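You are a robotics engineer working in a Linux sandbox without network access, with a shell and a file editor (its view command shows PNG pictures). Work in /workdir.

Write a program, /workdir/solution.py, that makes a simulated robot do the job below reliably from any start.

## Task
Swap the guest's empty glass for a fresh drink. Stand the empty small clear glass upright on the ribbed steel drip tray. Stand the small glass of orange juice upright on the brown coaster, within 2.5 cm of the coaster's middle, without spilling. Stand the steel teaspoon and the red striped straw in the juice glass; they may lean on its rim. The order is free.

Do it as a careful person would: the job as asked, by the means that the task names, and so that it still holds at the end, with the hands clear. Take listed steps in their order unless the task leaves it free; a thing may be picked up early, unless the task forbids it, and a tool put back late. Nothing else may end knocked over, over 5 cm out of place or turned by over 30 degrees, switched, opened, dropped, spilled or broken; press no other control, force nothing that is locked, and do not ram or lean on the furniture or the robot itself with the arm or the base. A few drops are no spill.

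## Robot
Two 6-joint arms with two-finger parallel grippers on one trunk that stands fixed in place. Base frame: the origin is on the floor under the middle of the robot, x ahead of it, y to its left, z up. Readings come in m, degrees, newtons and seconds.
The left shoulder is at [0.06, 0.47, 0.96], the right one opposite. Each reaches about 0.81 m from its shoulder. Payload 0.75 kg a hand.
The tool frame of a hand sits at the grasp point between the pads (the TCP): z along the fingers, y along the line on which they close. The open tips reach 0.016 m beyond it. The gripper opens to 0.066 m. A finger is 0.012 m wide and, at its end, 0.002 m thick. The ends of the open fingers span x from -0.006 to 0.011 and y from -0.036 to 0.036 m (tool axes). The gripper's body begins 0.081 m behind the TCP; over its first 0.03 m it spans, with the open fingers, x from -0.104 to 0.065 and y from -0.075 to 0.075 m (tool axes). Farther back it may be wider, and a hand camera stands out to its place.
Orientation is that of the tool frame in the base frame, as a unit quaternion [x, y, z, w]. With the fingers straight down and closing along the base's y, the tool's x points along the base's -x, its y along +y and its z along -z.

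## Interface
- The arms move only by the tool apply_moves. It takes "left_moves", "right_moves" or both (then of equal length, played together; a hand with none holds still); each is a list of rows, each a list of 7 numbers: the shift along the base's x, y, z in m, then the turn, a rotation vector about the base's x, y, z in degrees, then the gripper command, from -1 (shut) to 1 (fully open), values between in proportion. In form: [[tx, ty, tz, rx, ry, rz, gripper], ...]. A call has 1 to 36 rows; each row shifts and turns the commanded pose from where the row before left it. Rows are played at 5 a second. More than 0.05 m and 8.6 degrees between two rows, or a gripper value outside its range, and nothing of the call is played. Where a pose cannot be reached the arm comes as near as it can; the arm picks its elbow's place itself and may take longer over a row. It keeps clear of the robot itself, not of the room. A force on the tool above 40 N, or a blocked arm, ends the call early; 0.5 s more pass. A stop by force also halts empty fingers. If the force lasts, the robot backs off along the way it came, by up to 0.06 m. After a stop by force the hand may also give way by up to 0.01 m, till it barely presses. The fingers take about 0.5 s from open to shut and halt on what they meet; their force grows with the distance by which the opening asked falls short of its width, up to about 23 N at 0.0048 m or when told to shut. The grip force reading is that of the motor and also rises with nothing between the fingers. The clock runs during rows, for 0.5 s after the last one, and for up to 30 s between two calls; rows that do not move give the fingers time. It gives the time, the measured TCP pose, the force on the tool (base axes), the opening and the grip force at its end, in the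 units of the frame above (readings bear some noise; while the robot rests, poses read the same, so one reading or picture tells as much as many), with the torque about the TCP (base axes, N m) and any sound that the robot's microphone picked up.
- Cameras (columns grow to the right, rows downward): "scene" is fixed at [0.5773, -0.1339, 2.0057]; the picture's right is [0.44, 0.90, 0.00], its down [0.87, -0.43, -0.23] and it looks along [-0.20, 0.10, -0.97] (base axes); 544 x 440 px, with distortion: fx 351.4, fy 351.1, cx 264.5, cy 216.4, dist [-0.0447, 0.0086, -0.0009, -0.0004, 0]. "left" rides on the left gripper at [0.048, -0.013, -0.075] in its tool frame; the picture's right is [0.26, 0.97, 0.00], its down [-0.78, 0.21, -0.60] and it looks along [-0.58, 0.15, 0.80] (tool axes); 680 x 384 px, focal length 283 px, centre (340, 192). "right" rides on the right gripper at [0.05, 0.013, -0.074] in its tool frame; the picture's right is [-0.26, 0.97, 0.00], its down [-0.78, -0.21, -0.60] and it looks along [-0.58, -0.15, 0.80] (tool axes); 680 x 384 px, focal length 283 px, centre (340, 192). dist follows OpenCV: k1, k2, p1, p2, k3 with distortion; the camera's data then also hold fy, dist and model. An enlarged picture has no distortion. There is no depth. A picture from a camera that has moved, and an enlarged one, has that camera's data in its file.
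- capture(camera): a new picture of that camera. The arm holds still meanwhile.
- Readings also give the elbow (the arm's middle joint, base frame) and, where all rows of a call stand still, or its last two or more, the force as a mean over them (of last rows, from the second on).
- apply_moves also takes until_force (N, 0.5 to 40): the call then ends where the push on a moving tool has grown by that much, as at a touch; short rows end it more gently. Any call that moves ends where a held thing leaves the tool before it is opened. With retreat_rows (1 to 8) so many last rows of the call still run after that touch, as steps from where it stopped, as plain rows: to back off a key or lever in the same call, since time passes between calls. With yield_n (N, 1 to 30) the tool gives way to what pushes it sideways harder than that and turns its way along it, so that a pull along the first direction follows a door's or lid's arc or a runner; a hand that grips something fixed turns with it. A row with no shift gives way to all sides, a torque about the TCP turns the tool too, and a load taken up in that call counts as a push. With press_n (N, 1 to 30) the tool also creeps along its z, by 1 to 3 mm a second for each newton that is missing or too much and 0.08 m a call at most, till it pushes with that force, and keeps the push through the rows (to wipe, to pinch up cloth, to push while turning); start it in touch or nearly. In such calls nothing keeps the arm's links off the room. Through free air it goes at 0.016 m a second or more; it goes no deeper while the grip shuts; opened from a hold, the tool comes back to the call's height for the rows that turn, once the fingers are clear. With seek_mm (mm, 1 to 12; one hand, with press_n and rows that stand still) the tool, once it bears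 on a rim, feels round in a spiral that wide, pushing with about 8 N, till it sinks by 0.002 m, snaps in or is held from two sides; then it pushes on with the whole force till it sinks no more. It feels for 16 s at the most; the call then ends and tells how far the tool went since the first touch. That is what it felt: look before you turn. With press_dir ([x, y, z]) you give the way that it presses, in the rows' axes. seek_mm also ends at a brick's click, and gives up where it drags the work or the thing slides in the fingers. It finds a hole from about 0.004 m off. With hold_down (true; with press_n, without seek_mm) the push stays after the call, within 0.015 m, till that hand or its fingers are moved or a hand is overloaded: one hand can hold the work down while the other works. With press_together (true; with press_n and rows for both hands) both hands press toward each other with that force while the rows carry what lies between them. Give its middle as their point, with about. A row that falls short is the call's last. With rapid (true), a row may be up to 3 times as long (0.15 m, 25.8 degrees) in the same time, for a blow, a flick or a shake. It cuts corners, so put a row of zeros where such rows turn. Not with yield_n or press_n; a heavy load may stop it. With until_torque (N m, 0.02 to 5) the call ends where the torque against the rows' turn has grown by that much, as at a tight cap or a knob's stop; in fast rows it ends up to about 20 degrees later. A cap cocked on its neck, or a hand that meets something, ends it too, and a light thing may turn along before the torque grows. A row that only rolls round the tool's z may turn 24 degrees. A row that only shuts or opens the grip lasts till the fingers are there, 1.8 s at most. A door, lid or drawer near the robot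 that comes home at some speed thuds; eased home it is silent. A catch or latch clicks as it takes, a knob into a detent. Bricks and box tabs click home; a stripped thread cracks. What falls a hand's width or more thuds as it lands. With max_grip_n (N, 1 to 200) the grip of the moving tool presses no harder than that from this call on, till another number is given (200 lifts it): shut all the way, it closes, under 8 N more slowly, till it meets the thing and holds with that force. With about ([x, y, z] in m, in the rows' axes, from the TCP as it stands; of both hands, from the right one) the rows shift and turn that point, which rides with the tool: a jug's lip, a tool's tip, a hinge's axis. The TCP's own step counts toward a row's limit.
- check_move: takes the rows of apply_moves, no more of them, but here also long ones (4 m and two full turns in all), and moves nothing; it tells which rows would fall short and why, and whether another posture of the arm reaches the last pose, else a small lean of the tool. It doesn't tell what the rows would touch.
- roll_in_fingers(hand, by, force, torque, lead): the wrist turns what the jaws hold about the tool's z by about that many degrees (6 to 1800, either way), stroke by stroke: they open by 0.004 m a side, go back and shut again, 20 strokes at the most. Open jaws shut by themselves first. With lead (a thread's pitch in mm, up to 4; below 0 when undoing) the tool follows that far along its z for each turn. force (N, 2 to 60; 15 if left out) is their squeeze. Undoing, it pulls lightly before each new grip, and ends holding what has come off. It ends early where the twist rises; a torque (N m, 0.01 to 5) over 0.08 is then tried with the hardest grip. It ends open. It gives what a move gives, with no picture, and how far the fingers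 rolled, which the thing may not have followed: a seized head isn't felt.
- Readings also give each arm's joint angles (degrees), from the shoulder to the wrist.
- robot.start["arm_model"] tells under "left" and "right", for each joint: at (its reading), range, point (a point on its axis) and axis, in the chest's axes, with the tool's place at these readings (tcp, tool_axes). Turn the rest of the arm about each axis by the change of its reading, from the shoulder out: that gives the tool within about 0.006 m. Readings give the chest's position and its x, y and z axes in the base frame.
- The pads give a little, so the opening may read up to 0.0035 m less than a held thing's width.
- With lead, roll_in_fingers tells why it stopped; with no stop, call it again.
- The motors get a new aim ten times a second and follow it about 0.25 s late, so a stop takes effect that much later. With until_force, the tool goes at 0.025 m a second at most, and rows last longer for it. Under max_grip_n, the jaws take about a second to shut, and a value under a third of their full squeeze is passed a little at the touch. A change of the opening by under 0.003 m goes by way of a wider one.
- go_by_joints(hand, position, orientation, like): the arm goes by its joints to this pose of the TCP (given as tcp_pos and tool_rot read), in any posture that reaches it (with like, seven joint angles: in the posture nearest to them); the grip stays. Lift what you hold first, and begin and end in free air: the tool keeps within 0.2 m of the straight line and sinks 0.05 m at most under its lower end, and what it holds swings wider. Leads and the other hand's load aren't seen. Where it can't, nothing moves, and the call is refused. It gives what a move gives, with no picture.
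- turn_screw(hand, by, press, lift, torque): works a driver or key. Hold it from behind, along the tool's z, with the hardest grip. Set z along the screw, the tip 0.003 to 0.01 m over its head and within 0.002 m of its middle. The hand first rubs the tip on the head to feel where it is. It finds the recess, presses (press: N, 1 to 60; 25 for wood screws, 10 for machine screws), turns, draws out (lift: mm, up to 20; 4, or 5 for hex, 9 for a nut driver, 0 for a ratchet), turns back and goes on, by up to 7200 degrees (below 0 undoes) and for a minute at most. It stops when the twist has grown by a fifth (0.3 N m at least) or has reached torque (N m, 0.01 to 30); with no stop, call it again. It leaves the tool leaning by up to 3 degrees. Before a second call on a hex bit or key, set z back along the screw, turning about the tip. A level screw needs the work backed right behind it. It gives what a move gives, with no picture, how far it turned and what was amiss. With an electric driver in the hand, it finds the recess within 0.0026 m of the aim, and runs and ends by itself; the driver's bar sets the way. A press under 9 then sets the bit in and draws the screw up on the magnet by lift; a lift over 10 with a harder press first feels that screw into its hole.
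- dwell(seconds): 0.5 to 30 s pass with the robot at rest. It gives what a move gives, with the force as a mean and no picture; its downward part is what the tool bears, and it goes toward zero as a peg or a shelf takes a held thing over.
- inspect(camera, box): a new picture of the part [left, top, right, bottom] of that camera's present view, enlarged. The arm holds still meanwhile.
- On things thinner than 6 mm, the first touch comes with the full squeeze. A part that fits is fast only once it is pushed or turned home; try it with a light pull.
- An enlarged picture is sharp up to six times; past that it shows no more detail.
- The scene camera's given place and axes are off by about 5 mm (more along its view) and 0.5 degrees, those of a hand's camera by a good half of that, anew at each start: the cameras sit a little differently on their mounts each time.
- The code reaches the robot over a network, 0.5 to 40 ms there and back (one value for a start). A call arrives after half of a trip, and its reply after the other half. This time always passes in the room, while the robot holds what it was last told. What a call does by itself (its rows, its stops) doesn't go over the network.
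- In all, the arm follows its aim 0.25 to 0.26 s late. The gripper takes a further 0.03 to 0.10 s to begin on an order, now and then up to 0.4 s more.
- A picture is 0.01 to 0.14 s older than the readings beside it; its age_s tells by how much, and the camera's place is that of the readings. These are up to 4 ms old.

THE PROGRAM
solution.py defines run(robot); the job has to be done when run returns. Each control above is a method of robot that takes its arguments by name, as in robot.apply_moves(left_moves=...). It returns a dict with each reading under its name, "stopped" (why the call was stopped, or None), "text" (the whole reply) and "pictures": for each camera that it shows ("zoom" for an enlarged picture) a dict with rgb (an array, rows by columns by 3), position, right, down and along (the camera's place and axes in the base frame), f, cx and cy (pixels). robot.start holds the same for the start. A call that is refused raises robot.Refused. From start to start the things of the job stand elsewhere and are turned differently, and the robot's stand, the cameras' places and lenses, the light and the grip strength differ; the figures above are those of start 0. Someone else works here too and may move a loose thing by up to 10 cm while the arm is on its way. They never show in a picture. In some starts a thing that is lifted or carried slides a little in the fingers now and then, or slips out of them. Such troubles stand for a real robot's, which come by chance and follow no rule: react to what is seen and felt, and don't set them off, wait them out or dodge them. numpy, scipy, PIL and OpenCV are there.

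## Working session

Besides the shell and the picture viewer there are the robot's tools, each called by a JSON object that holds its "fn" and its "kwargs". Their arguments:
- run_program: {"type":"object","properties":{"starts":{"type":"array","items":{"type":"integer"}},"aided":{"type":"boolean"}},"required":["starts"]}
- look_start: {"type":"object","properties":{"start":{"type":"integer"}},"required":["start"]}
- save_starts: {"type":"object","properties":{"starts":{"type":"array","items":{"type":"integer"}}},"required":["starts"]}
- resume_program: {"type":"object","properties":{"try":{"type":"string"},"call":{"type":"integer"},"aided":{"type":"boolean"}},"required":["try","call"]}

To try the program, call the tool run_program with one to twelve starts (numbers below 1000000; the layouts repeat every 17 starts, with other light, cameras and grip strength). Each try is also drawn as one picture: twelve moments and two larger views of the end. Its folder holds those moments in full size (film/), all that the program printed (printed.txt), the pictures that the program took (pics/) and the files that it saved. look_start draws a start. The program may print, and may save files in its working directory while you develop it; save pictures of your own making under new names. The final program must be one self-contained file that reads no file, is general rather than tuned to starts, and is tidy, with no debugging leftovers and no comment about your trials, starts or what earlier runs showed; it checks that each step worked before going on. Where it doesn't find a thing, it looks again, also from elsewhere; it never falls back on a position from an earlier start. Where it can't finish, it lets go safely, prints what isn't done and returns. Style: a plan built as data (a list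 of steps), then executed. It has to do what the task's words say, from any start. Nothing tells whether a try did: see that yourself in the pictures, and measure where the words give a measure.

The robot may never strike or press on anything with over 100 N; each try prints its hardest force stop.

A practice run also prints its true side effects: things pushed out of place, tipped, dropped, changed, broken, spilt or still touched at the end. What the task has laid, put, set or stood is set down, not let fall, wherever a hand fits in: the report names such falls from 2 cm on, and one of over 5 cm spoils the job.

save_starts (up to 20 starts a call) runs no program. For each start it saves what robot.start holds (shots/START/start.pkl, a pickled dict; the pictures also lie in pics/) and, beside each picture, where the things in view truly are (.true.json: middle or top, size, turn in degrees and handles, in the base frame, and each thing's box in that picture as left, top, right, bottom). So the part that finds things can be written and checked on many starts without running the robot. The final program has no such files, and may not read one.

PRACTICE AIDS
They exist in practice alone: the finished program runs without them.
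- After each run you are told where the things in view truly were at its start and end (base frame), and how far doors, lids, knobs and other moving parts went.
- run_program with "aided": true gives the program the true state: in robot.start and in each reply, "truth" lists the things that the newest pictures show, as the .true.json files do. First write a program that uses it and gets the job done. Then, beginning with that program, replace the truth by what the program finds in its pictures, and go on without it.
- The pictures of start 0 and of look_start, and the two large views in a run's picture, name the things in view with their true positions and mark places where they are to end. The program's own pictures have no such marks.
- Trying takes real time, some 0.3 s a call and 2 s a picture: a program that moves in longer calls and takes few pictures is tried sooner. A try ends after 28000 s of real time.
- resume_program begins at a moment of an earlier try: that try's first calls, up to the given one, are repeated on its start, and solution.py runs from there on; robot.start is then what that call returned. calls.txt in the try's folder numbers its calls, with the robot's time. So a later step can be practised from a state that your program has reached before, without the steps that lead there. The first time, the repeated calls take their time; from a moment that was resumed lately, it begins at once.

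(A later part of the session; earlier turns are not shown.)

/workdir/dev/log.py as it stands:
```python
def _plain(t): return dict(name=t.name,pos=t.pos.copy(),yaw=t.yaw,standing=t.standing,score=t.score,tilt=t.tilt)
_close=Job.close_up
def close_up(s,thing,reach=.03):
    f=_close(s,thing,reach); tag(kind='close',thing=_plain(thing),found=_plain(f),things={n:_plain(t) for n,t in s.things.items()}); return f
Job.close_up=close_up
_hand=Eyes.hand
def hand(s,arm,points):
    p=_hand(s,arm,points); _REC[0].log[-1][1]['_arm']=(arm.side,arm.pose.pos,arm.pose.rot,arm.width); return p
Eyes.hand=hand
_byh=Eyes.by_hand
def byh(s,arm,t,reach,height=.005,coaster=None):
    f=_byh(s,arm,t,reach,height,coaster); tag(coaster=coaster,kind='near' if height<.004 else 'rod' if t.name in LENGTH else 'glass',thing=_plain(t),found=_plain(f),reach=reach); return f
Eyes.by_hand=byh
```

View /workdir/runs/015_start108/film.png

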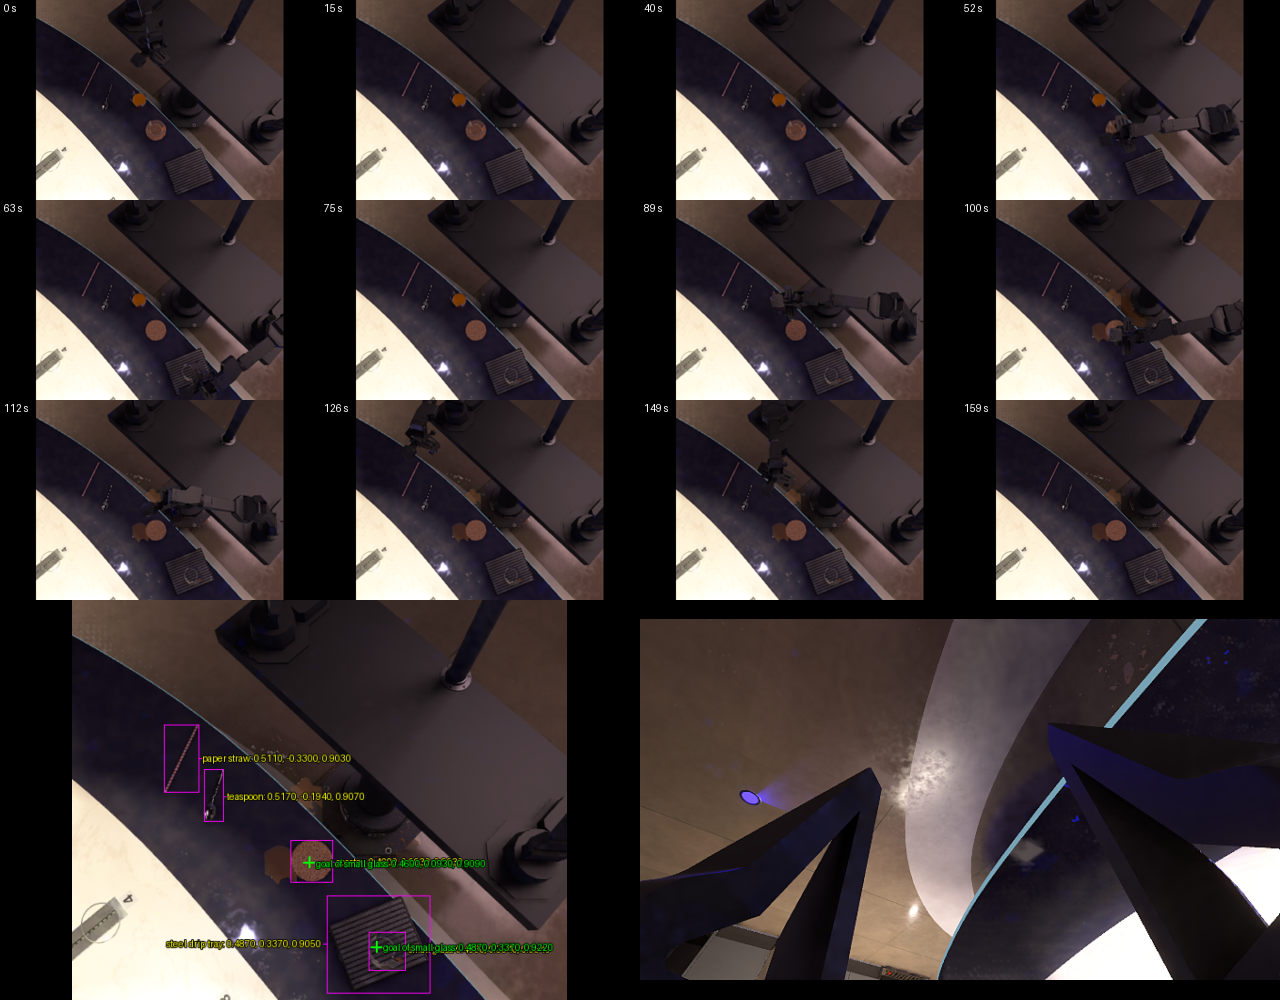

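```bash
cd /workdir; ls; wc -l src/*.py dev/log.py dev/harness.py; cat build.sh; cat src/a_base.py
```

```text
build.sh
dev
kin0.py
mont.py
n.sh
pics
runs
shots
solution.py
src
start0
truths.py
  357 src/a_base.py
  365 src/b_vision.py
  235 src/c_plan.py
  406 src/d_job.py
   13 dev/log.py
   41 dev/harness.py
 1417 total
#!/bin/bash
cd /workdir; cat src/a_base.py src/b_vision.py src/c_plan.py src/d_job.py $1 dev/harness.py > solution.py; python3 -c "import solution"
"""Swap a guest's empty glass for a glass of juice with a teaspoon and a straw in it.

The scene camera finds the things; the hand camera lines the fingers up with them.
The glasses are wider than the gripper opens, so they are pinched by the rim and
carried just above the counter. Spoon and straw are picked up near their upper end
and set into the glass already leaning. Every step is checked and, if need be, redone.
"""
from collections import Counter
from contextlib import suppress
from dataclasses import dataclass, replace
from functools import cache
from itertools import product

import cv2
import numpy as np
from scipy.spatial.transform import Rotation

rad = np.radians
UP = np.array([0.0, 0.0, 1.0])

# The counter and the things on it (m).
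COUNTER = 0.900
GLASS_HEIGHT, GLASS_FLOOR = 0.085, 0.008
RIM_RADIUS, FOOT_RADIUS, WALL_SLOPE = 0.038, 0.028, rad(7)
JUICE_LEVEL, JUICE_RADIUS = 0.045, 0.031
COASTER_RADIUS, COASTER_HEIGHT = 0.050, 0.006
TRAY_SIZE, TRAY_HEIGHT = np.array([0.160, 0.190]), 0.011
LENGTH = {"spoon": 0.140, "straw": 0.197}
AXIS_HEIGHT = {"spoon": 0.006, "straw": 0.003}
STRAW_BANDS = 22
HEIGHT = {"tray": TRAY_HEIGHT, "coaster": COASTER_HEIGHT}

# The arms: shoulder to elbow, elbow to wrist, wrist to TCP (m).
UPPER_ARM, FOREARM, HAND = np.array([0.0595, 0.0, 0.3]), 0.3, 0.2
WRIST_REACH = 0.590
JOINT_LOW = rad([-110, -60, 0, -120, 20, -168])
JOINT_HIGH = rad([110, 66, 150, 120, 120, 168])
JOINT_LAG = rad([0.15, 0.92, 0.45, 0.10, 0.20, 0.05])
FULL_OPENING, FINGERTIP, THINNEST_HOLD = 0.066, 0.016, 0.0006
HAND_CAMERA = np.array([0.05, 0.0, -0.074])


class Trouble(Exception):
    """An attempt at a step has failed."""


class Blocked(Trouble):
    """A step cannot be begun as things stand."""


# ---------------------------------------------------------------- geometry

def turn(vector):
    return Rotation.from_rotvec(vector).as_matrix()


def turn_vector(matrix):
    return Rotation.from_matrix(matrix).as_rotvec()


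def about_y(angle):
    c, s = np.cos(angle), np.sin(angle)
    return np.array([[c, 0.0, s], [0.0, 1.0, 0.0], [-s, 0.0, c]])


def about_z(angle):
    c, s = np.cos(angle), np.sin(angle)
    return np.array([[c, -s, 0.0], [s, c, 0.0], [0.0, 0.0, 1.0]])


def heading(angle):
    return np.array([np.cos(angle), np.sin(angle), 0.0])


def angle_of(vector):
    return float(np.arctan2(vector[1], vector[0]))


def wrap(angle):
    return (angle + np.pi) % (2 * np.pi) - np.pi


def apart(a, b):
    """The level distance between two points."""
    return float(np.hypot(a[0] - b[0], a[1] - b[1]))


def at_height(point, z):
    return np.array([point[0], point[1], z])


def circle(centre, radius, count):
    angles = np.arange(count) * 2 * np.pi / count
    return centre + radius * np.c_[np.cos(angles), np.sin(angles), np.zeros(count)]


def eased(count):
    """Fractions of a way that start and end slowly."""
    t = np.arange(1, count + 1) / count
    return 0.5 * t + 0.25 * (1 - np.cos(np.pi * t))


@dataclass
class Pose:
    pos: np.ndarray
    rot: np.ndarray

    def shifted(self, shift):
        return Pose(self.pos + shift, self.rot)

    def backed(self, distance):
        return self.shifted(-distance * self.rot[:, 2])

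    def turned(self, rotation, pivot):
        return Pose(pivot + rotation @ (self.pos - pivot), rotation @ self.rot)

    def to_base(self, points):
        return points @ self.rot.T + self.pos

    def to_tool(self, points):
        return (points - self.pos) @ self.rot

    def towards(self, other, t):
        step = turn(t * turn_vector(other.rot @ self.rot.T))
        return Pose(self.pos + t * (other.pos - self.pos), step @ self.rot)


@dataclass
class Thing:
    """pos is the middle of its underside, and yaw points to a lying rod's foot (the spoon's bowl).

    A rod that stands in the glass has the glass's pos, and leans towards its yaw.
    tilt is the turn about the TCP by which a hand's readings were off when its camera saw the thing.
    """
    name: str
    pos: np.ndarray
    yaw: float = 0.0
    standing: bool = False
    score: float = 0.0
    tilt: tuple = (0.0, 0.0, 0.0)

    @property
    def pose(self):
        return Pose(self.pos, about_z(self.yaw))

    def points(self):
        """Points on its outside, for keeping clear of it."""
        if self.standing:
            points = leaning_axis(0.0, LENGTH[self.name], 20)
        elif self.name == "straw":
            points = np.outer(np.linspace(-0.5, 0.5, 25), [LENGTH["straw"], 0, 0]) + 0.006 * UP
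        elif self.name == "spoon":
            handle = np.outer(np.linspace(-0.5, 0.5, 18), [LENGTH["spoon"], 0, 0])
            points = np.vstack([handle, circle(np.array([0.047, 0, 0]), 0.015, 10)]) + 0.012 * UP
        elif self.name == "coaster":
            points = np.vstack([circle(COASTER_HEIGHT * UP, COASTER_RADIUS * k, 24) for k in (0.5, 1)])
        elif self.name == "tray":
            points = np.array(list(product(*np.linspace(-TRAY_SIZE / 2, TRAY_SIZE / 2, 11).T, [TRAY_HEIGHT])))
        else:
            points = np.vstack([circle(k * GLASS_HEIGHT * UP, FOOT_RADIUS + k * (RIM_RADIUS - FOOT_RADIUS), 20)
                                for k in np.linspace(0, 1, 6)])
        return self.pose.to_base(points)

    def inset(self, point):
        """How far within the edge of this tray or coaster the point lies."""
        if self.name == "tray":
            return float((TRAY_SIZE / 2 - abs(self.pose.to_tool(point)[:2])).min())
        return COASTER_RADIUS - apart(self.pos, point)


def leaning_axis(first, last, count, foot=-0.022):
    """Points of a rod that rests in a glass and leans on its rim, by their distance from the rod's foot."""
    lean = np.arctan2(RIM_RADIUS - 0.005 - foot, GLASS_HEIGHT - GLASS_FLOOR)
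    return np.array([foot, 0, GLASS_FLOOR]) + np.outer(np.linspace(first, last, count), about_y(lean) @ UP)


def hand_boxes(opening):
    """The hand as boxes in the tool frame: their low corners and their high corners."""
    boxes = [((-0.104, -0.035, -0.150), (0.0, 0.035, -0.081)),
             ((-0.035, -0.078, -0.125), (0.035, 0.078, -0.075)),
             ((0.0, -0.030, -0.125), (0.070, 0.030, -0.070)),
             ((-0.040, -0.040, -0.240), (0.040, 0.040, -0.125))]
    stations = [0.0, 0.008, 0.018, 0.030, 0.045, 0.092]
    for near, far in zip(stations, stations[1:]):
        wide, outer = min(0.006 + 0.33 * far, 0.032), opening / 2 + 0.002 + 0.42 * far
        for low, high in ((opening / 2, outer), (-outer, -opening / 2)):
            boxes.append(((-wide, low, FINGERTIP - far), (wide, high, FINGERTIP - near)))
    return np.array(boxes).transpose(1, 0, 2)


def clearance(pose, boxes, points):
    """The least distance from the hand at this pose to any of the points."""
    local = pose.to_tool(points)
    local = local[np.linalg.norm(local + 0.1 * UP, axis=1) < 0.25][:, None]
    if not len(local):
        return 0.1
    outside = np.maximum(np.maximum(boxes[0] - local, local - boxes[1]), 0)
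    return min(0.1, float(np.sqrt((outside ** 2).sum(axis=2).min())))


def lowest(pose, boxes):
    """The height of the boxes' lowest corner."""
    return float(pose.pos[2] + np.minimum(boxes[0] * pose.rot[2], boxes[1] * pose.rot[2]).sum(axis=1).min())


def gap(a, b):
    return float(np.sqrt(((a[:, None] - b) ** 2).sum(axis=2).min())) if len(a) and len(b) else 1.0


# ---------------------------------------------------------------- the arms

class Arm:
    """One arm: its kinematics, and moves that make up for its joints' lag and sag."""

    def __init__(self, robot, side):
        self.robot, self.side = robot, side
        self.shoulder = np.array(robot.start["chest position"]) + robot.start["arm_model"][side]["point"][1]
        self.read(robot.start)
        self.command = self.pose
        self.aim = self.joints
        self.trend = np.zeros(6)
        self.trim_pos, self.trim_rot = np.zeros(3), np.zeros(3)
        self.opening = FULL_OPENING
        self.parked = False
        self.failed_grips = Counter()

    def read(self, reply):
        self.pose = Pose(np.array(reply[self.side + "_tcp_pos"]),
                         Rotation.from_quat(reply[self.side + "_tool_rot"]).as_matrix())
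        self.joints = self.inverse(self.pose)
        self.width = reply[self.side + "_gripper_width"]
        self.push = reply[self.side + "_wrist_force"][2]

    def bearing(self, point):
        return angle_of(point - self.shoulder)

    def forward(self, q):
        upper = about_z(q[0]) @ about_y(q[1])
        fore = upper @ about_y(q[2])
        rot = fore @ about_z(q[3]) @ about_y(q[4]) @ about_z(q[5])
        return Pose(self.shoulder + upper @ UPPER_ARM + FOREARM * fore[:, 2] + HAND * rot[:, 2], rot)

    def wrist(self, pose):
        return pose.pos - HAND * pose.rot[:, 2] - self.shoulder

    def inverse(self, pose):
        w, upper, offset = self.wrist(pose), np.linalg.norm(UPPER_ARM), np.arctan2(UPPER_ARM[0], UPPER_ARM[2])
        bend = np.arccos(np.clip((w @ w - upper ** 2 - FOREARM ** 2) / (2 * upper * FOREARM), -1, 1))
        lean = (np.arctan2(np.hypot(w[0], w[1]), w[2])
                - np.arctan2(FOREARM * np.sin(bend), upper + FOREARM * np.cos(bend)))
        m = (about_z(angle_of(w)) @ about_y(lean + bend)).T @ pose.rot
        return np.array([angle_of(w), lean - offset, bend + offset, np.arctan2(m[1, 2], m[0, 2]),
                         np.arccos(np.clip(m[2, 2], -1, 1)), np.arctan2(m[2, 1], -m[2, 0])])

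    def strain(self, *poses):
        """How near the poses come to the arm's limits: 0 is easy, infinity out of reach."""
        worst = 0.0
        for pose in poses:
            spare = WRIST_REACH - np.linalg.norm(self.wrist(pose))
            if spare < 0:
                return np.inf
            q = self.inverse(pose)
            room = np.minimum(q - JOINT_LOW, JOINT_HIGH - q).min()
            if room < 0:
                return np.inf
            worst = max(worst, 4 * max(0, 1 - spare / 0.04) ** 2 + max(0, 1 - room / rad(20)) ** 2 + 0.3 * q[3] ** 2)
        return worst

    def raised(self, pose, rise):
        """The pose so much higher, drawn in as far as the arm's length demands."""
        w = self.wrist(pose) + rise * UP
        out, most = np.hypot(w[0], w[1]), np.sqrt(max((WRIST_REACH - 0.015) ** 2 - w[2] ** 2, 0.01))
        return pose.shifted(rise * UP + min(0.0, most - out) * heading(angle_of(w)))

    def follow(self, path, opening=None, rest=0, free=True):
        """Go through joint positions. In free air, what is missed at the end trims later commands."""
        if opening is not None:
            self.opening = opening
        if free and len(path):
            self.aim = self.joints
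        commands = [self.command]
        for q in path:
            self.trend = np.clip(self.trend + (q - self.aim) / rad(0.12), -1, 1)
            self.aim = q
            ahead = self.forward(q + JOINT_LAG * self.trend)
            ahead, last = Pose(ahead.pos + self.trim_pos, turn(self.trim_rot) @ ahead.rot), commands[-1]
            parts = int(max(np.linalg.norm(ahead.pos - last.pos) / 0.048,
                            np.linalg.norm(turn_vector(ahead.rot @ last.rot.T)) / rad(8.4))) + 1
            commands += [last.towards(ahead, (k + 1) / parts) for k in range(parts)]
        commands += [commands[-1]] * rest
        grip = float(np.clip(2 * self.opening / FULL_OPENING - 1, -1, 1))
        rows = [[*map(float, b.pos - a.pos), *map(float, np.degrees(turn_vector(b.rot @ a.rot.T))), grip]
                for a, b in zip(commands, commands[1:])]
        self.parked = False
        for first in range(0, len(rows), 36):
            try:
                reply = self.robot.apply_moves(**{self.side + "_moves": rows[first:first + 36]})
            except self.robot.Refused as refusal:
                raise Trouble(f"the {self.side} arm refused a move: {refusal}") from refusal
            self.read(reply)
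            self.command = commands[min(first + 36, len(rows))]
            if reply["stopped"]:
                self.command, self.aim, self.trend = self.pose, self.joints, np.zeros(6)
                self.trim_pos, self.trim_rot = np.zeros(3), np.zeros(3)
                raise Trouble(f"the {self.side} arm stopped: {reply['stopped']}")
        if free and len(path):
            wanted = self.forward(self.aim)
            self.trim_pos = np.clip(self.trim_pos + 0.7 * (wanted.pos - self.pose.pos), -0.03, 0.03)
            self.trim_rot = np.clip(self.trim_rot + 0.7 * turn_vector(wanted.rot @ self.pose.rot.T), -0.08, 0.08)

    def line_path(self, start, end, speed=0.12):
        turning = np.linalg.norm(turn_vector(end.rot @ start.rot.T))
        count = int(max(np.linalg.norm(end.pos - start.pos) / (0.2 * speed), turning / rad(40 * speed))) + 1
        return [self.inverse(start.towards(end, t)) for t in eased(count)]

    def swing_path(self, start, end, speed=0.2):
        a, b = self.inverse(start), self.inverse(end)
        count = int(np.linalg.norm((b - a) * [2, 2, 1.4, 1, 1, 1]) / rad(40 * speed)) + 1
        return [a + t * (b - a) for t in eased(count)]

    def line(self, pose, speed=0.12, **options):
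        self.follow(self.line_path(self.forward(self.aim), pose, speed), **options)

    def settle(self, tolerance=0.002):
        """Take up what is still missing to the pose last asked for."""
        for _ in range(3):
            if np.linalg.norm(self.forward(self.aim).pos - self.pose.pos) > tolerance:
                self.follow([self.aim], rest=1)

    def grip(self, opening):
        self.follow([], opening=opening, rest=2)

    def holds(self):
        return self.opening == 0 and self.width > THINNEST_HOLD

    def touch_down(self, pose, above, below, push=-np.inf):
        """Sink from above the pose in small steps till the hand stalls with that push."""
        self.line(pose.shifted(above * UP), speed=0.06)
        self.settle()
        missed = self.pose.pos[2] - self.forward(self.aim).pos[2]
        for height in np.arange(above - 0.004, -below, -0.004):
            self.follow([self.inverse(pose.shifted(height * UP))], free=False)
            behind = self.pose.pos[2] - (pose.pos[2] + height) - missed
            if behind > (0.0045 if self.push > push else 0.014):
                break
        self.aim = self.joints

    def set_down(self, pose, above, below, opening):
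        """Touch down, take the push off and let go."""
        self.touch_down(pose, above, below)
        self.trend = np.zeros(6)
        self.follow([self.aim], free=False)
        for _ in range(2):
            if self.push > 5:
                self.trim_pos = self.trim_pos + 0.003 * UP
                self.follow([self.aim], free=False)
        self.grip(opening)
```

```bash
cd /workdir; cat src/d_job.py
```

```text
# ---------------------------------------------------------------- the job

NAMES = ("tray", "coaster", "juice", "empty", "straw", "spoon")
TILES = [np.array([x, y, COUNTER]) for x in (0.44, 0.64) for y in np.linspace(-0.5, 0.5, 6)]
TILE_REACH = 0.11


class Job:
    """What is known about the things, and what the arms do with them."""

    def __init__(self, robot):
        self.arms = [Arm(robot, "left"), Arm(robot, "right")]
        self.eyes = Eyes(robot, self.arms)
        self.things = {}
        self.lost = set(NAMES)
        self.not_there = []
        self.carried = set()
        self.near_edge = np.inf
        self.offset = {arm: np.zeros(3) for arm in self.arms}
        self.put_back = {}
        self.relays = Counter()
        self.sweeps = Counter()
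        self.before = {}

    # ------------------------------------------------------------ knowing

    def obstacles(self, *but):
        points = [thing.points() for name, thing in self.things.items() if name not in but]
        return np.vstack(points + [np.array([[5.0, 0.0, 1.0]])])

    def base_of(self, thing):
        """The name of the tray or the coaster that the thing is on, or None."""
        bases = [name for name in HEIGHT if name in self.things and thing.name not in HEIGHT]
        return next((name for name in bases if self.things[name].inset(thing.pos) > 0), None)

    def grounded(self, thing):
        return replace(thing, pos=at_height(thing.pos, COUNTER + HEIGHT.get(self.base_of(thing), 0.0)))

    def trust(self, thing):
        """Falls each time that a hand has looked for the thing in vain at this place."""
        return 0.7 ** sum(other.name == thing.name and apart(other.pos, thing.pos) < 0.02 for other in self.not_there)

    def look_alikes(self, name):
        """What could be mistaken for a part of the thing, as sets of points to be left out of the picture."""
        others = {"spoon": ("straw", "juice", "empty", "coaster", "tray"), "empty": ("juice",)}.get(name, ())
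        hidden = [self.things[other].points() for other in others if other not in self.lost]
        if name == "empty" and "coaster" not in self.lost:
            edge = circle(self.things["coaster"].pos + COASTER_HEIGHT * UP, COASTER_RADIUS, 120)
            hidden += [circle(point, 0.001, 6) for point in edge]
        return hidden

    def spot(self, picture, thing, reach, hidden=()):
        """The thing's best place in the picture, with a score that is 1 where it is just good enough."""
        base = self.base_of(thing) if thing.name == "empty" else None
        seen = self.eyes.spot(picture, thing, reach, [*hidden, *self.look_alikes(thing.name)],
                              self.things[base].yaw + np.pi / 2 if base == "tray" else None)
        if thing.name == "empty" and "juice" not in self.lost and apart(seen.pos, self.things["juice"].pos) < 0.065:
            seen.score = 0.0
        return replace(self.grounded(seen), score=seen.score / LEAST_EMPTY_ON.get(base, LEAST_SCORE[thing.name]))

    def close_up(self, thing, reach=0.03):
        picture = self.eyes.scene(thing.pos + 0.5 * LEVEL[thing.name] * UP, EXTENT[thing.name] + reach)
        return self.spot(picture, thing, reach)

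    def search(self, name, tiles):
        """The likeliest place of the thing on the whole counter."""
        guesses = [self.spot(picture, Thing(name, centre), TILE_REACH) for centre, picture in zip(TILES, tiles)]
        guesses.sort(key=lambda guess: -guess.score * self.trust(guess))
        guesses = guesses[:1] + [guess for guess in guesses[1:4] if apart(guess.pos, guesses[0].pos) > 0.03
                                 and guess.score > 0.7 * guesses[0].score]
        if name == "empty":
            guesses += [self.grounded(Thing(name, self.things[base].pos)) for base in HEIGHT if base in self.things]
        return max(map(self.close_up, guesses), key=lambda seen: (seen.score > 1, seen.score * self.trust(seen)))

    def find(self, name, tiles):
        """The thing where it was, or else elsewhere. A faint sign where it was counts if it shows nowhere else."""
        known, faint = self.things.get(name), None
        if name in self.before and (known is None or known.standing):
            seen = self.eyes.leaning(name, self.things["juice"], self.before[name])
            if seen:
                return seen
            if name not in self.lost:
                faint = replace(known, pos=self.things["juice"].pos)
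        elif known:
            seen = self.close_up(known)
            if seen.score * self.trust(seen) > (0.8 if apart(seen.pos, known.pos) < 0.012 else 1.05):
                return seen
            if seen.score * self.trust(seen) > 0.6:
                faint = seen
        seen = self.search(name, tiles())
        return seen if seen.score > 1 else faint

    def look(self):
        """See every thing afresh."""
        tiles = cache(lambda: [self.eyes.scene(centre, 0.2) for centre in TILES])
        for name in NAMES:
            seen = self.find(name, tiles)
            note(f"look {seen}", None, name)
            if seen is None:
                self.lost.add(name)
                continue
            self.things[name] = seen
            self.lost.discard(name)
            if name in ("coaster", "juice"):
                self.near_edge = min(self.near_edge, seen.pos[0] - FOOT_RADIUS)

    def need(self, name):
        """The thing. If the scene camera does not show it, the hand cameras look for it along the counter."""
        if name not in self.lost:
            return self.things[name]
        if self.sweeps[name] == 2:
            raise Blocked(f"the {name} is nowhere to be seen")
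        self.sweeps[name] += 1
        guesses = []
        for arm in self.arms:
            for y in np.sign(arm.shoulder[1]) * np.array([0.1, 0.3, 0.5]):
                facing = about_z(arm.bearing(np.array([0.4, y, COUNTER])) / 2)
                self.travel(arm, Pose(np.array([0.38, y, COUNTER + 0.19]), facing @ about_y(np.pi)))
                centre = at_height(arm.pose.to_base(np.array([-0.15, 0, 0])), COUNTER)
                picture = self.eyes.hand(arm, circle(centre, 0.22, 12))
                guesses.append(self.spot(picture, Thing(name, centre), 0.16, self.eyes.behind(arm)))
            self.park(arm)
        best = max(guesses, key=lambda guess: guess.score * self.trust(guess))
        note(f"sweep {best}", None, name)
        if best.score < 0.9:
            raise Trouble(f"the hand cameras do not show the {name}")
        self.things[name] = best
        self.lost.discard(name)
        return best

    def free_spots(self, name):
        """Places where the thing could be put down for a while, no nearer to the counter's edge than others were."""
        obstacles, yaws = self.obstacles(name), rad(np.arange(-90, 91, 22.5)) if name in LENGTH else [0.0]
        spots = [Thing(name, np.array([x, y, COUNTER]), yaw)
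                 for x, y, yaw in product(np.arange(0.445, 0.63, 0.035), np.arange(-0.35, 0.3, 0.035), yaws)]
        spots = [spot for spot in spots
                 if spot.points()[:, 0].min() > self.near_edge - 0.005 and gap(spot.points(), obstacles) > 0.025]
        if name == "empty" and "coaster" not in self.lost:
            on_coaster = self.grounded(Thing(name, self.things["coaster"].pos))
            if gap(on_coaster.points(), self.obstacles(name, "coaster")) > 0.025:
                spots.append(on_coaster)
        return spots

    def stands_on(self, name, place):
        if self.lost & {name, place} or name not in self.carried:
            return False
        margin = FOOT_RADIUS + 0.01 if place == "tray" else COASTER_RADIUS - 0.017
        if any(thing.standing for thing in self.things.values()):
            margin -= 0.006
        return self.things[place].inset(self.things[name].pos) > margin

    def stands_in(self, name, place):
        return not self.lost & {name, place} and self.things[name].standing

    # ------------------------------------------------------------ moving

    def travel(self, arm, goal, load=(), speed=0.3, **options):
        """Rise, swing over everything on the counter and come down to the goal."""
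        start, boxes = arm.forward(arm.aim), hand_boxes(arm.opening)
        obstacles, routes = self.obstacles(), []
        load = np.reshape(load, (-1, 3))

        def bottom(pose):
            return min([lowest(pose, boxes), *pose.to_base(load)[:, 2] - 0.012])

        for height in COUNTER + GLASS_HEIGHT + np.array([0.022, 0.05, 0.08, 0.12, 0.16]):
            high = [arm.raised(pose, max(0.0, height - bottom(pose))) for pose in (start, goal)]
            swing = arm.swing_path(*high, speed)
            room = min(min(clearance(pose, boxes, obstacles), gap(pose.to_base(load), obstacles),
                           bottom(pose) - COUNTER - GLASS_HEIGHT) for pose in map(arm.forward, swing))
            routes.append((room, arm.line_path(start, high[0], 0.5 * speed) + swing
                           + arm.line_path(high[1], goal, 0.4 * speed)))
            if room > 0.02:
                break
        arm.follow(max(routes, key=lambda route: route[0])[1], **options)

    def park(self, arm):
        """Take the arm back beside its shoulder, out of the scene camera's way."""
        if not arm.parked:
            outwards = np.sign(arm.shoulder[1]) * rad(40)
            pose = Pose(arm.shoulder + 0.27 * heading(outwards) + 0.16 * UP, about_z(outwards) @ about_y(np.pi))
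            self.travel(arm, pose, speed=0.45)
            arm.parked = True

    def clear_hands(self):
        """Put down whatever is held, let go and draw both arms back."""
        for arm, _ in product(self.arms, range(3)):
            with suppress(Trouble):
                put_back = self.put_back.pop(arm, None)
                if arm.holds() and put_back:
                    put_back()
                if arm.opening == 0:
                    arm.grip(ROD_OPENING)
                self.park(arm)

    def line_up(self, arm, thing, hover, coaster=None):
        """Hover over the thing and see it with the hand camera. Gives it as this arm reckons places."""
        seen = replace(thing, pos=thing.pos + self.offset[arm])
        self.travel(arm, hover(seen), opening=FULL_OPENING)
        for reach in (0.04, 0.02, 0.02):
            expected = replace(seen, pos=at_height(seen.pos, thing.pos[2]))
            seen = self.eyes.by_hand(arm, expected, reach, coaster=coaster)
            note(f"hand {seen}", arm, thing.name)
            if seen.score < LEAST_BY_HAND[thing.name] * self.trust(thing):
                self.not_there.append(thing)
                raise Trouble(f"the {thing.name} is not under the hand")
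            if apart(seen.pos, thing.pos + self.offset[arm]) > 0.03 * (3 - 2 * self.trust(thing)):
                self.not_there.append(thing)
                raise Trouble(f"the {thing.name} has moved")
            if apart(seen.pos, expected.pos) < 0.008:
                break
            arm.line(hover(seen), speed=0.08)
        self.offset[arm] = (seen.pos - thing.pos) * [1, 1, 0]
        return seen

    # ------------------------------------------------------------ the glasses

    def stand_glass(self, name, place):
        glass = self.need(name)
        goal = self.need(place).pos + HEIGHT[place] * UP
        riders = [rod for rod in LENGTH if name == "juice" and self.stands_in(rod, name)]
        obstacles = self.obstacles(name)
        unchecked = name == "juice" and "empty" not in self.carried
        if unchecked or gap(Thing(name, goal).points(), self.obstacles(name, place, *riders)) < 0.01:
            raise Blocked(f"the {place} is not free")
        move = plan_glass_move(self.arms, glass.pos, goal, obstacles, self.free_spots(name))
        if move.cost == np.inf:
            raise Blocked(f"no arm can take the {name} to the {place}")
        arm, goal = move.arm, move.goal
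        note(f"glass {name} {arm.side} side {move.side} tilt {np.degrees(move.tilt):.0f} cost {move.cost:.1f}")

        def pinch(foot, facing=move.facing_from):
            return rim_pose(foot, facing, move.side, move.tilt)

        arm.failed_grips[move.side, move.tilt] += 1
        seen = self.line_up(arm, glass, lambda thing: lookout(arm, thing.pos, move.facing_from, move.tilt, obstacles))
        grasp = pinch(seen.pos)
        arm.line(over_glass(grasp), speed=0.06, opening=GLASS_OPENING, rest=1)
        arm.line(grasp, speed=0.06)
        arm.settle()
        note("before shut", arm, name)
        arm.grip(0.0)
        note("shut", arm, name)
        if not 0.0015 < arm.width < 0.009:
            self.not_there.append(glass)
            raise Trouble(f"the fingers missed the {name}")
        arm.failed_grips[move.side, move.tilt] -= 1
        self.carried.discard(name)
        foot, obstacles = grasp.to_tool(seen.pos), self.obstacles(name, *riders)
        self.put_back[arm] = lambda: self.carry_glass(arm, foot, grasp, obstacles)
        final = pinch(goal + at_height(self.offset[arm], seen.pos[2] - glass.pos[2]), move.facing_to)
        self.carry_glass(arm, foot, final, obstacles, name)
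        self.things[name] = replace(glass, pos=goal)
        self.carried.add(name)
        self.park(arm)

    def carry_glass(self, arm, foot, final, obstacles, name=None):
        """Take the held glass, whose foot lies so in the tool frame, to the final pose and leave it there.

        It goes in short stretches, so that the arm's sag is made up for on the way.
        """
        route = carry_poses(arm.forward(arm.aim), final, foot, obstacles)
        arm.line(route[0], speed=0.04)
        note("lifted", arm, name)
        for first in range(0, len(route), 4):
            arm.follow([arm.inverse(pose) for pose in route[first:first + 4]])
            note("under way", arm, name)
        note("carried", arm, name)
        if not arm.holds():
            raise Trouble("the glass has slipped")
        arm.set_down(final, above=0.018, below=0.02, opening=0.04)
        note("open", arm, name)
        arm.line(over_glass(final), speed=0.06, free=False)

    # ------------------------------------------------------------ the spoon and the straw

    def take_rod(self, grip, rod):
        """Pick the rod up. Gives its foot and its top in the tool frame."""
        arm = grip.arm
        note(f"rod {grip.name} {arm.side} flip {grip.flip} pitch {np.degrees(grip.pitch):.0f} roll {np.degrees(grip.roll):.0f} from {grip.from_foot:.3f}")
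        arm.failed_grips[grip] += 1
        seen = self.line_up(arm, rod, grip.hover)
        for _ in range(2):
            grasp = grip.pose(replace(seen, pos=at_height(seen.pos, rod.pos[2])))
            one_sided = (ROD_OPENING / 2 - 0.004) * abs(grasp.rot[2, 1])
            arm.line(grasp.shifted(0.03 * UP), speed=0.08, opening=ROD_OPENING)
            arm.touch_down(grasp, above=0.015 + one_sided, below=0.03, push=9)
            arm.line(arm.pose.shifted(-one_sided * UP), free=False)
            note(f"touched nominal z {grasp.pos[2]:.4f}", arm, grip.name)
            seen = replace(seen, pos=at_height(seen.pos, rod.pos[2] + arm.pose.pos[2] - one_sided - grasp.pos[2]))
            close = self.eyes.by_hand(arm, seen, 0.015, height=0.0015)
            note(f"near {close} off {(grip.pose(close).pos - arm.pose.pos).round(4)}", arm, grip.name)
            if close.score > LEAST_BY_HAND[rod.name]:
                seen = close
            if apart(grip.pose(seen).pos, arm.pose.pos) < 0.009:
                break
        arm.grip(0.0)
        note("shut", arm, grip.name)
        held = Pose(arm.pose.pos, turn(seen.tilt).T @ arm.pose.rot).to_tool(grip.ends(seen)) * [1, 0, 1]
        self.put_back[arm] = lambda: self.lay_rod(grip, held, rod)
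        arm.line(grasp.shifted(0.03 * UP), speed=0.05, free=False)
        note("lifted", arm, grip.name, held)
        if not arm.holds():
            raise Trouble(f"the fingers missed the {rod.name}")
        arm.failed_grips[grip] -= 1
        return held

    def lay_rod(self, grip, held, spot):
        arm = grip.arm
        pose = grip.pose(replace(spot, pos=spot.pos + self.offset[arm]))
        self.things.pop(spot.name, None)
        self.travel(arm, pose.shifted(0.03 * UP), np.linspace(*held, 12))
        self.things[spot.name] = spot
        arm.set_down(pose, above=0.015, below=0.016, opening=ROD_OPENING)
        note("laid", arm, grip.name)
        arm.line(pose.shifted(0.035 * UP), speed=0.08, free=False)
        self.park(arm)

    def stand_rod(self, name, place):
        glass, rod = self.need(place), self.need(name)
        obstacles = self.obstacles(name, self.base_of(rod))
        neighbour = next((thing.yaw for thing in self.things.values() if thing.standing), None)
        cost, grip, rot = plan_rod(self.arms, rod, glass, obstacles, neighbour)
        if cost > 3 and (grip is None or self.relays[name] < 2):
            relayed, first, spot = plan_relay(self.arms, rod, glass, obstacles, neighbour, self.free_spots(name))
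            note(f"direct {cost:.1f} relayed {relayed:.1f} {spot}")
            if relayed + 1 < cost:
                self.lay_rod(first, self.take_rod(first, rod), spot)
                self.relays[name] += 1
                return
        if grip is None:
            raise Blocked(f"no arm can take the {name} to the {place}")
        self.before[name] = self.eyes.glass_from_above(glass)
        coaster = self.things["coaster"].pos - glass.pos if self.base_of(glass) == "coaster" else None
        seen = self.line_up(grip.arm, glass, lambda thing: insertion_poses(rot, grip.held(rod), thing)[0], coaster)
        held = self.take_rod(grip, rod)
        self.insert(grip.arm, name, held, glass, *insertion_poses(rot, held, seen))

    def insert(self, arm, name, held, glass, entry, final):
        """Bring the held rod's foot over the glass, make sure of both, and lower it in."""
        del self.things[name]
        self.lost.add(name)
        self.travel(arm, entry, np.linspace(*held, 12), speed=0.2)
        arm.settle()
        note("entry", arm, name, held)
        if not arm.holds():
            raise Trouble(f"the {name} has slipped")
        now = self.spot(self.eyes.scene(glass.pos, 0.16), glass, 0.11, self.eyes.behind(arm, body=True))
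        note(f"still {now}", None, "juice")
        if now.score > 0.7 and apart(now.pos, glass.pos) > (0.012 if now.score > 1 else 0.03):
            raise Trouble(f"the {glass.name} has moved")
        del self.put_back[arm]
        arm.line(final.shifted(0.012 * UP), speed=0.05)
        foot, top = final.to_base(held)
        self.things[name] = Thing(name, glass.pos, angle_of(top - foot), standing=True)
        arm.line(final, speed=0.03, free=False)
        note("final", arm, name, held)
        arm.grip(0.024)
        note("released", arm, name)
        arm.line(final.backed(0.035), speed=0.05)
        self.park(arm)
        note("parked", arm, name)


# ---------------------------------------------------------------- the plan

@dataclass(frozen=True)
class Step:
    text: str
    thing: str
    place: str
    do: callable
    holds: callable


PLAN = [
    Step("stand the empty glass on the drip tray", "empty", "tray", Job.stand_glass, Job.stands_on),
    Step("stand the juice on the coaster", "juice", "coaster", Job.stand_glass, Job.stands_on),
    Step("stand the teaspoon in the juice", "spoon", "juice", Job.stand_rod, Job.stands_in),
    Step("stand the straw in the juice", "straw", "juice", Job.stand_rod, Job.stands_in),
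]
ATTEMPTS = 12


def attempt(job, step):
    """Try the step once. Tells whether it could be begun."""
    try:
        step.do(job, step.thing, step.place)
    except Trouble as trouble:
        print(f"{step.text}: {trouble}")
        note(f"TROUBLE {trouble}", None, step.thing)
        return not isinstance(trouble, Blocked)
    return True


def run(robot):
    job, attempts = Job(robot), dict.fromkeys(PLAN, 0)
    while True:
        job.clear_hands()
        job.look()
        open_steps = [step for step in PLAN if not step.holds(job, step.thing, step.place)]
        begun = next((step for step in open_steps if attempts[step] < ATTEMPTS and attempt(job, step)), None)
        if begun is None:
            break
        attempts[begun] += 1
    print("\n".join(f"not done: {step.text}" for step in open_steps) or "all done")
```

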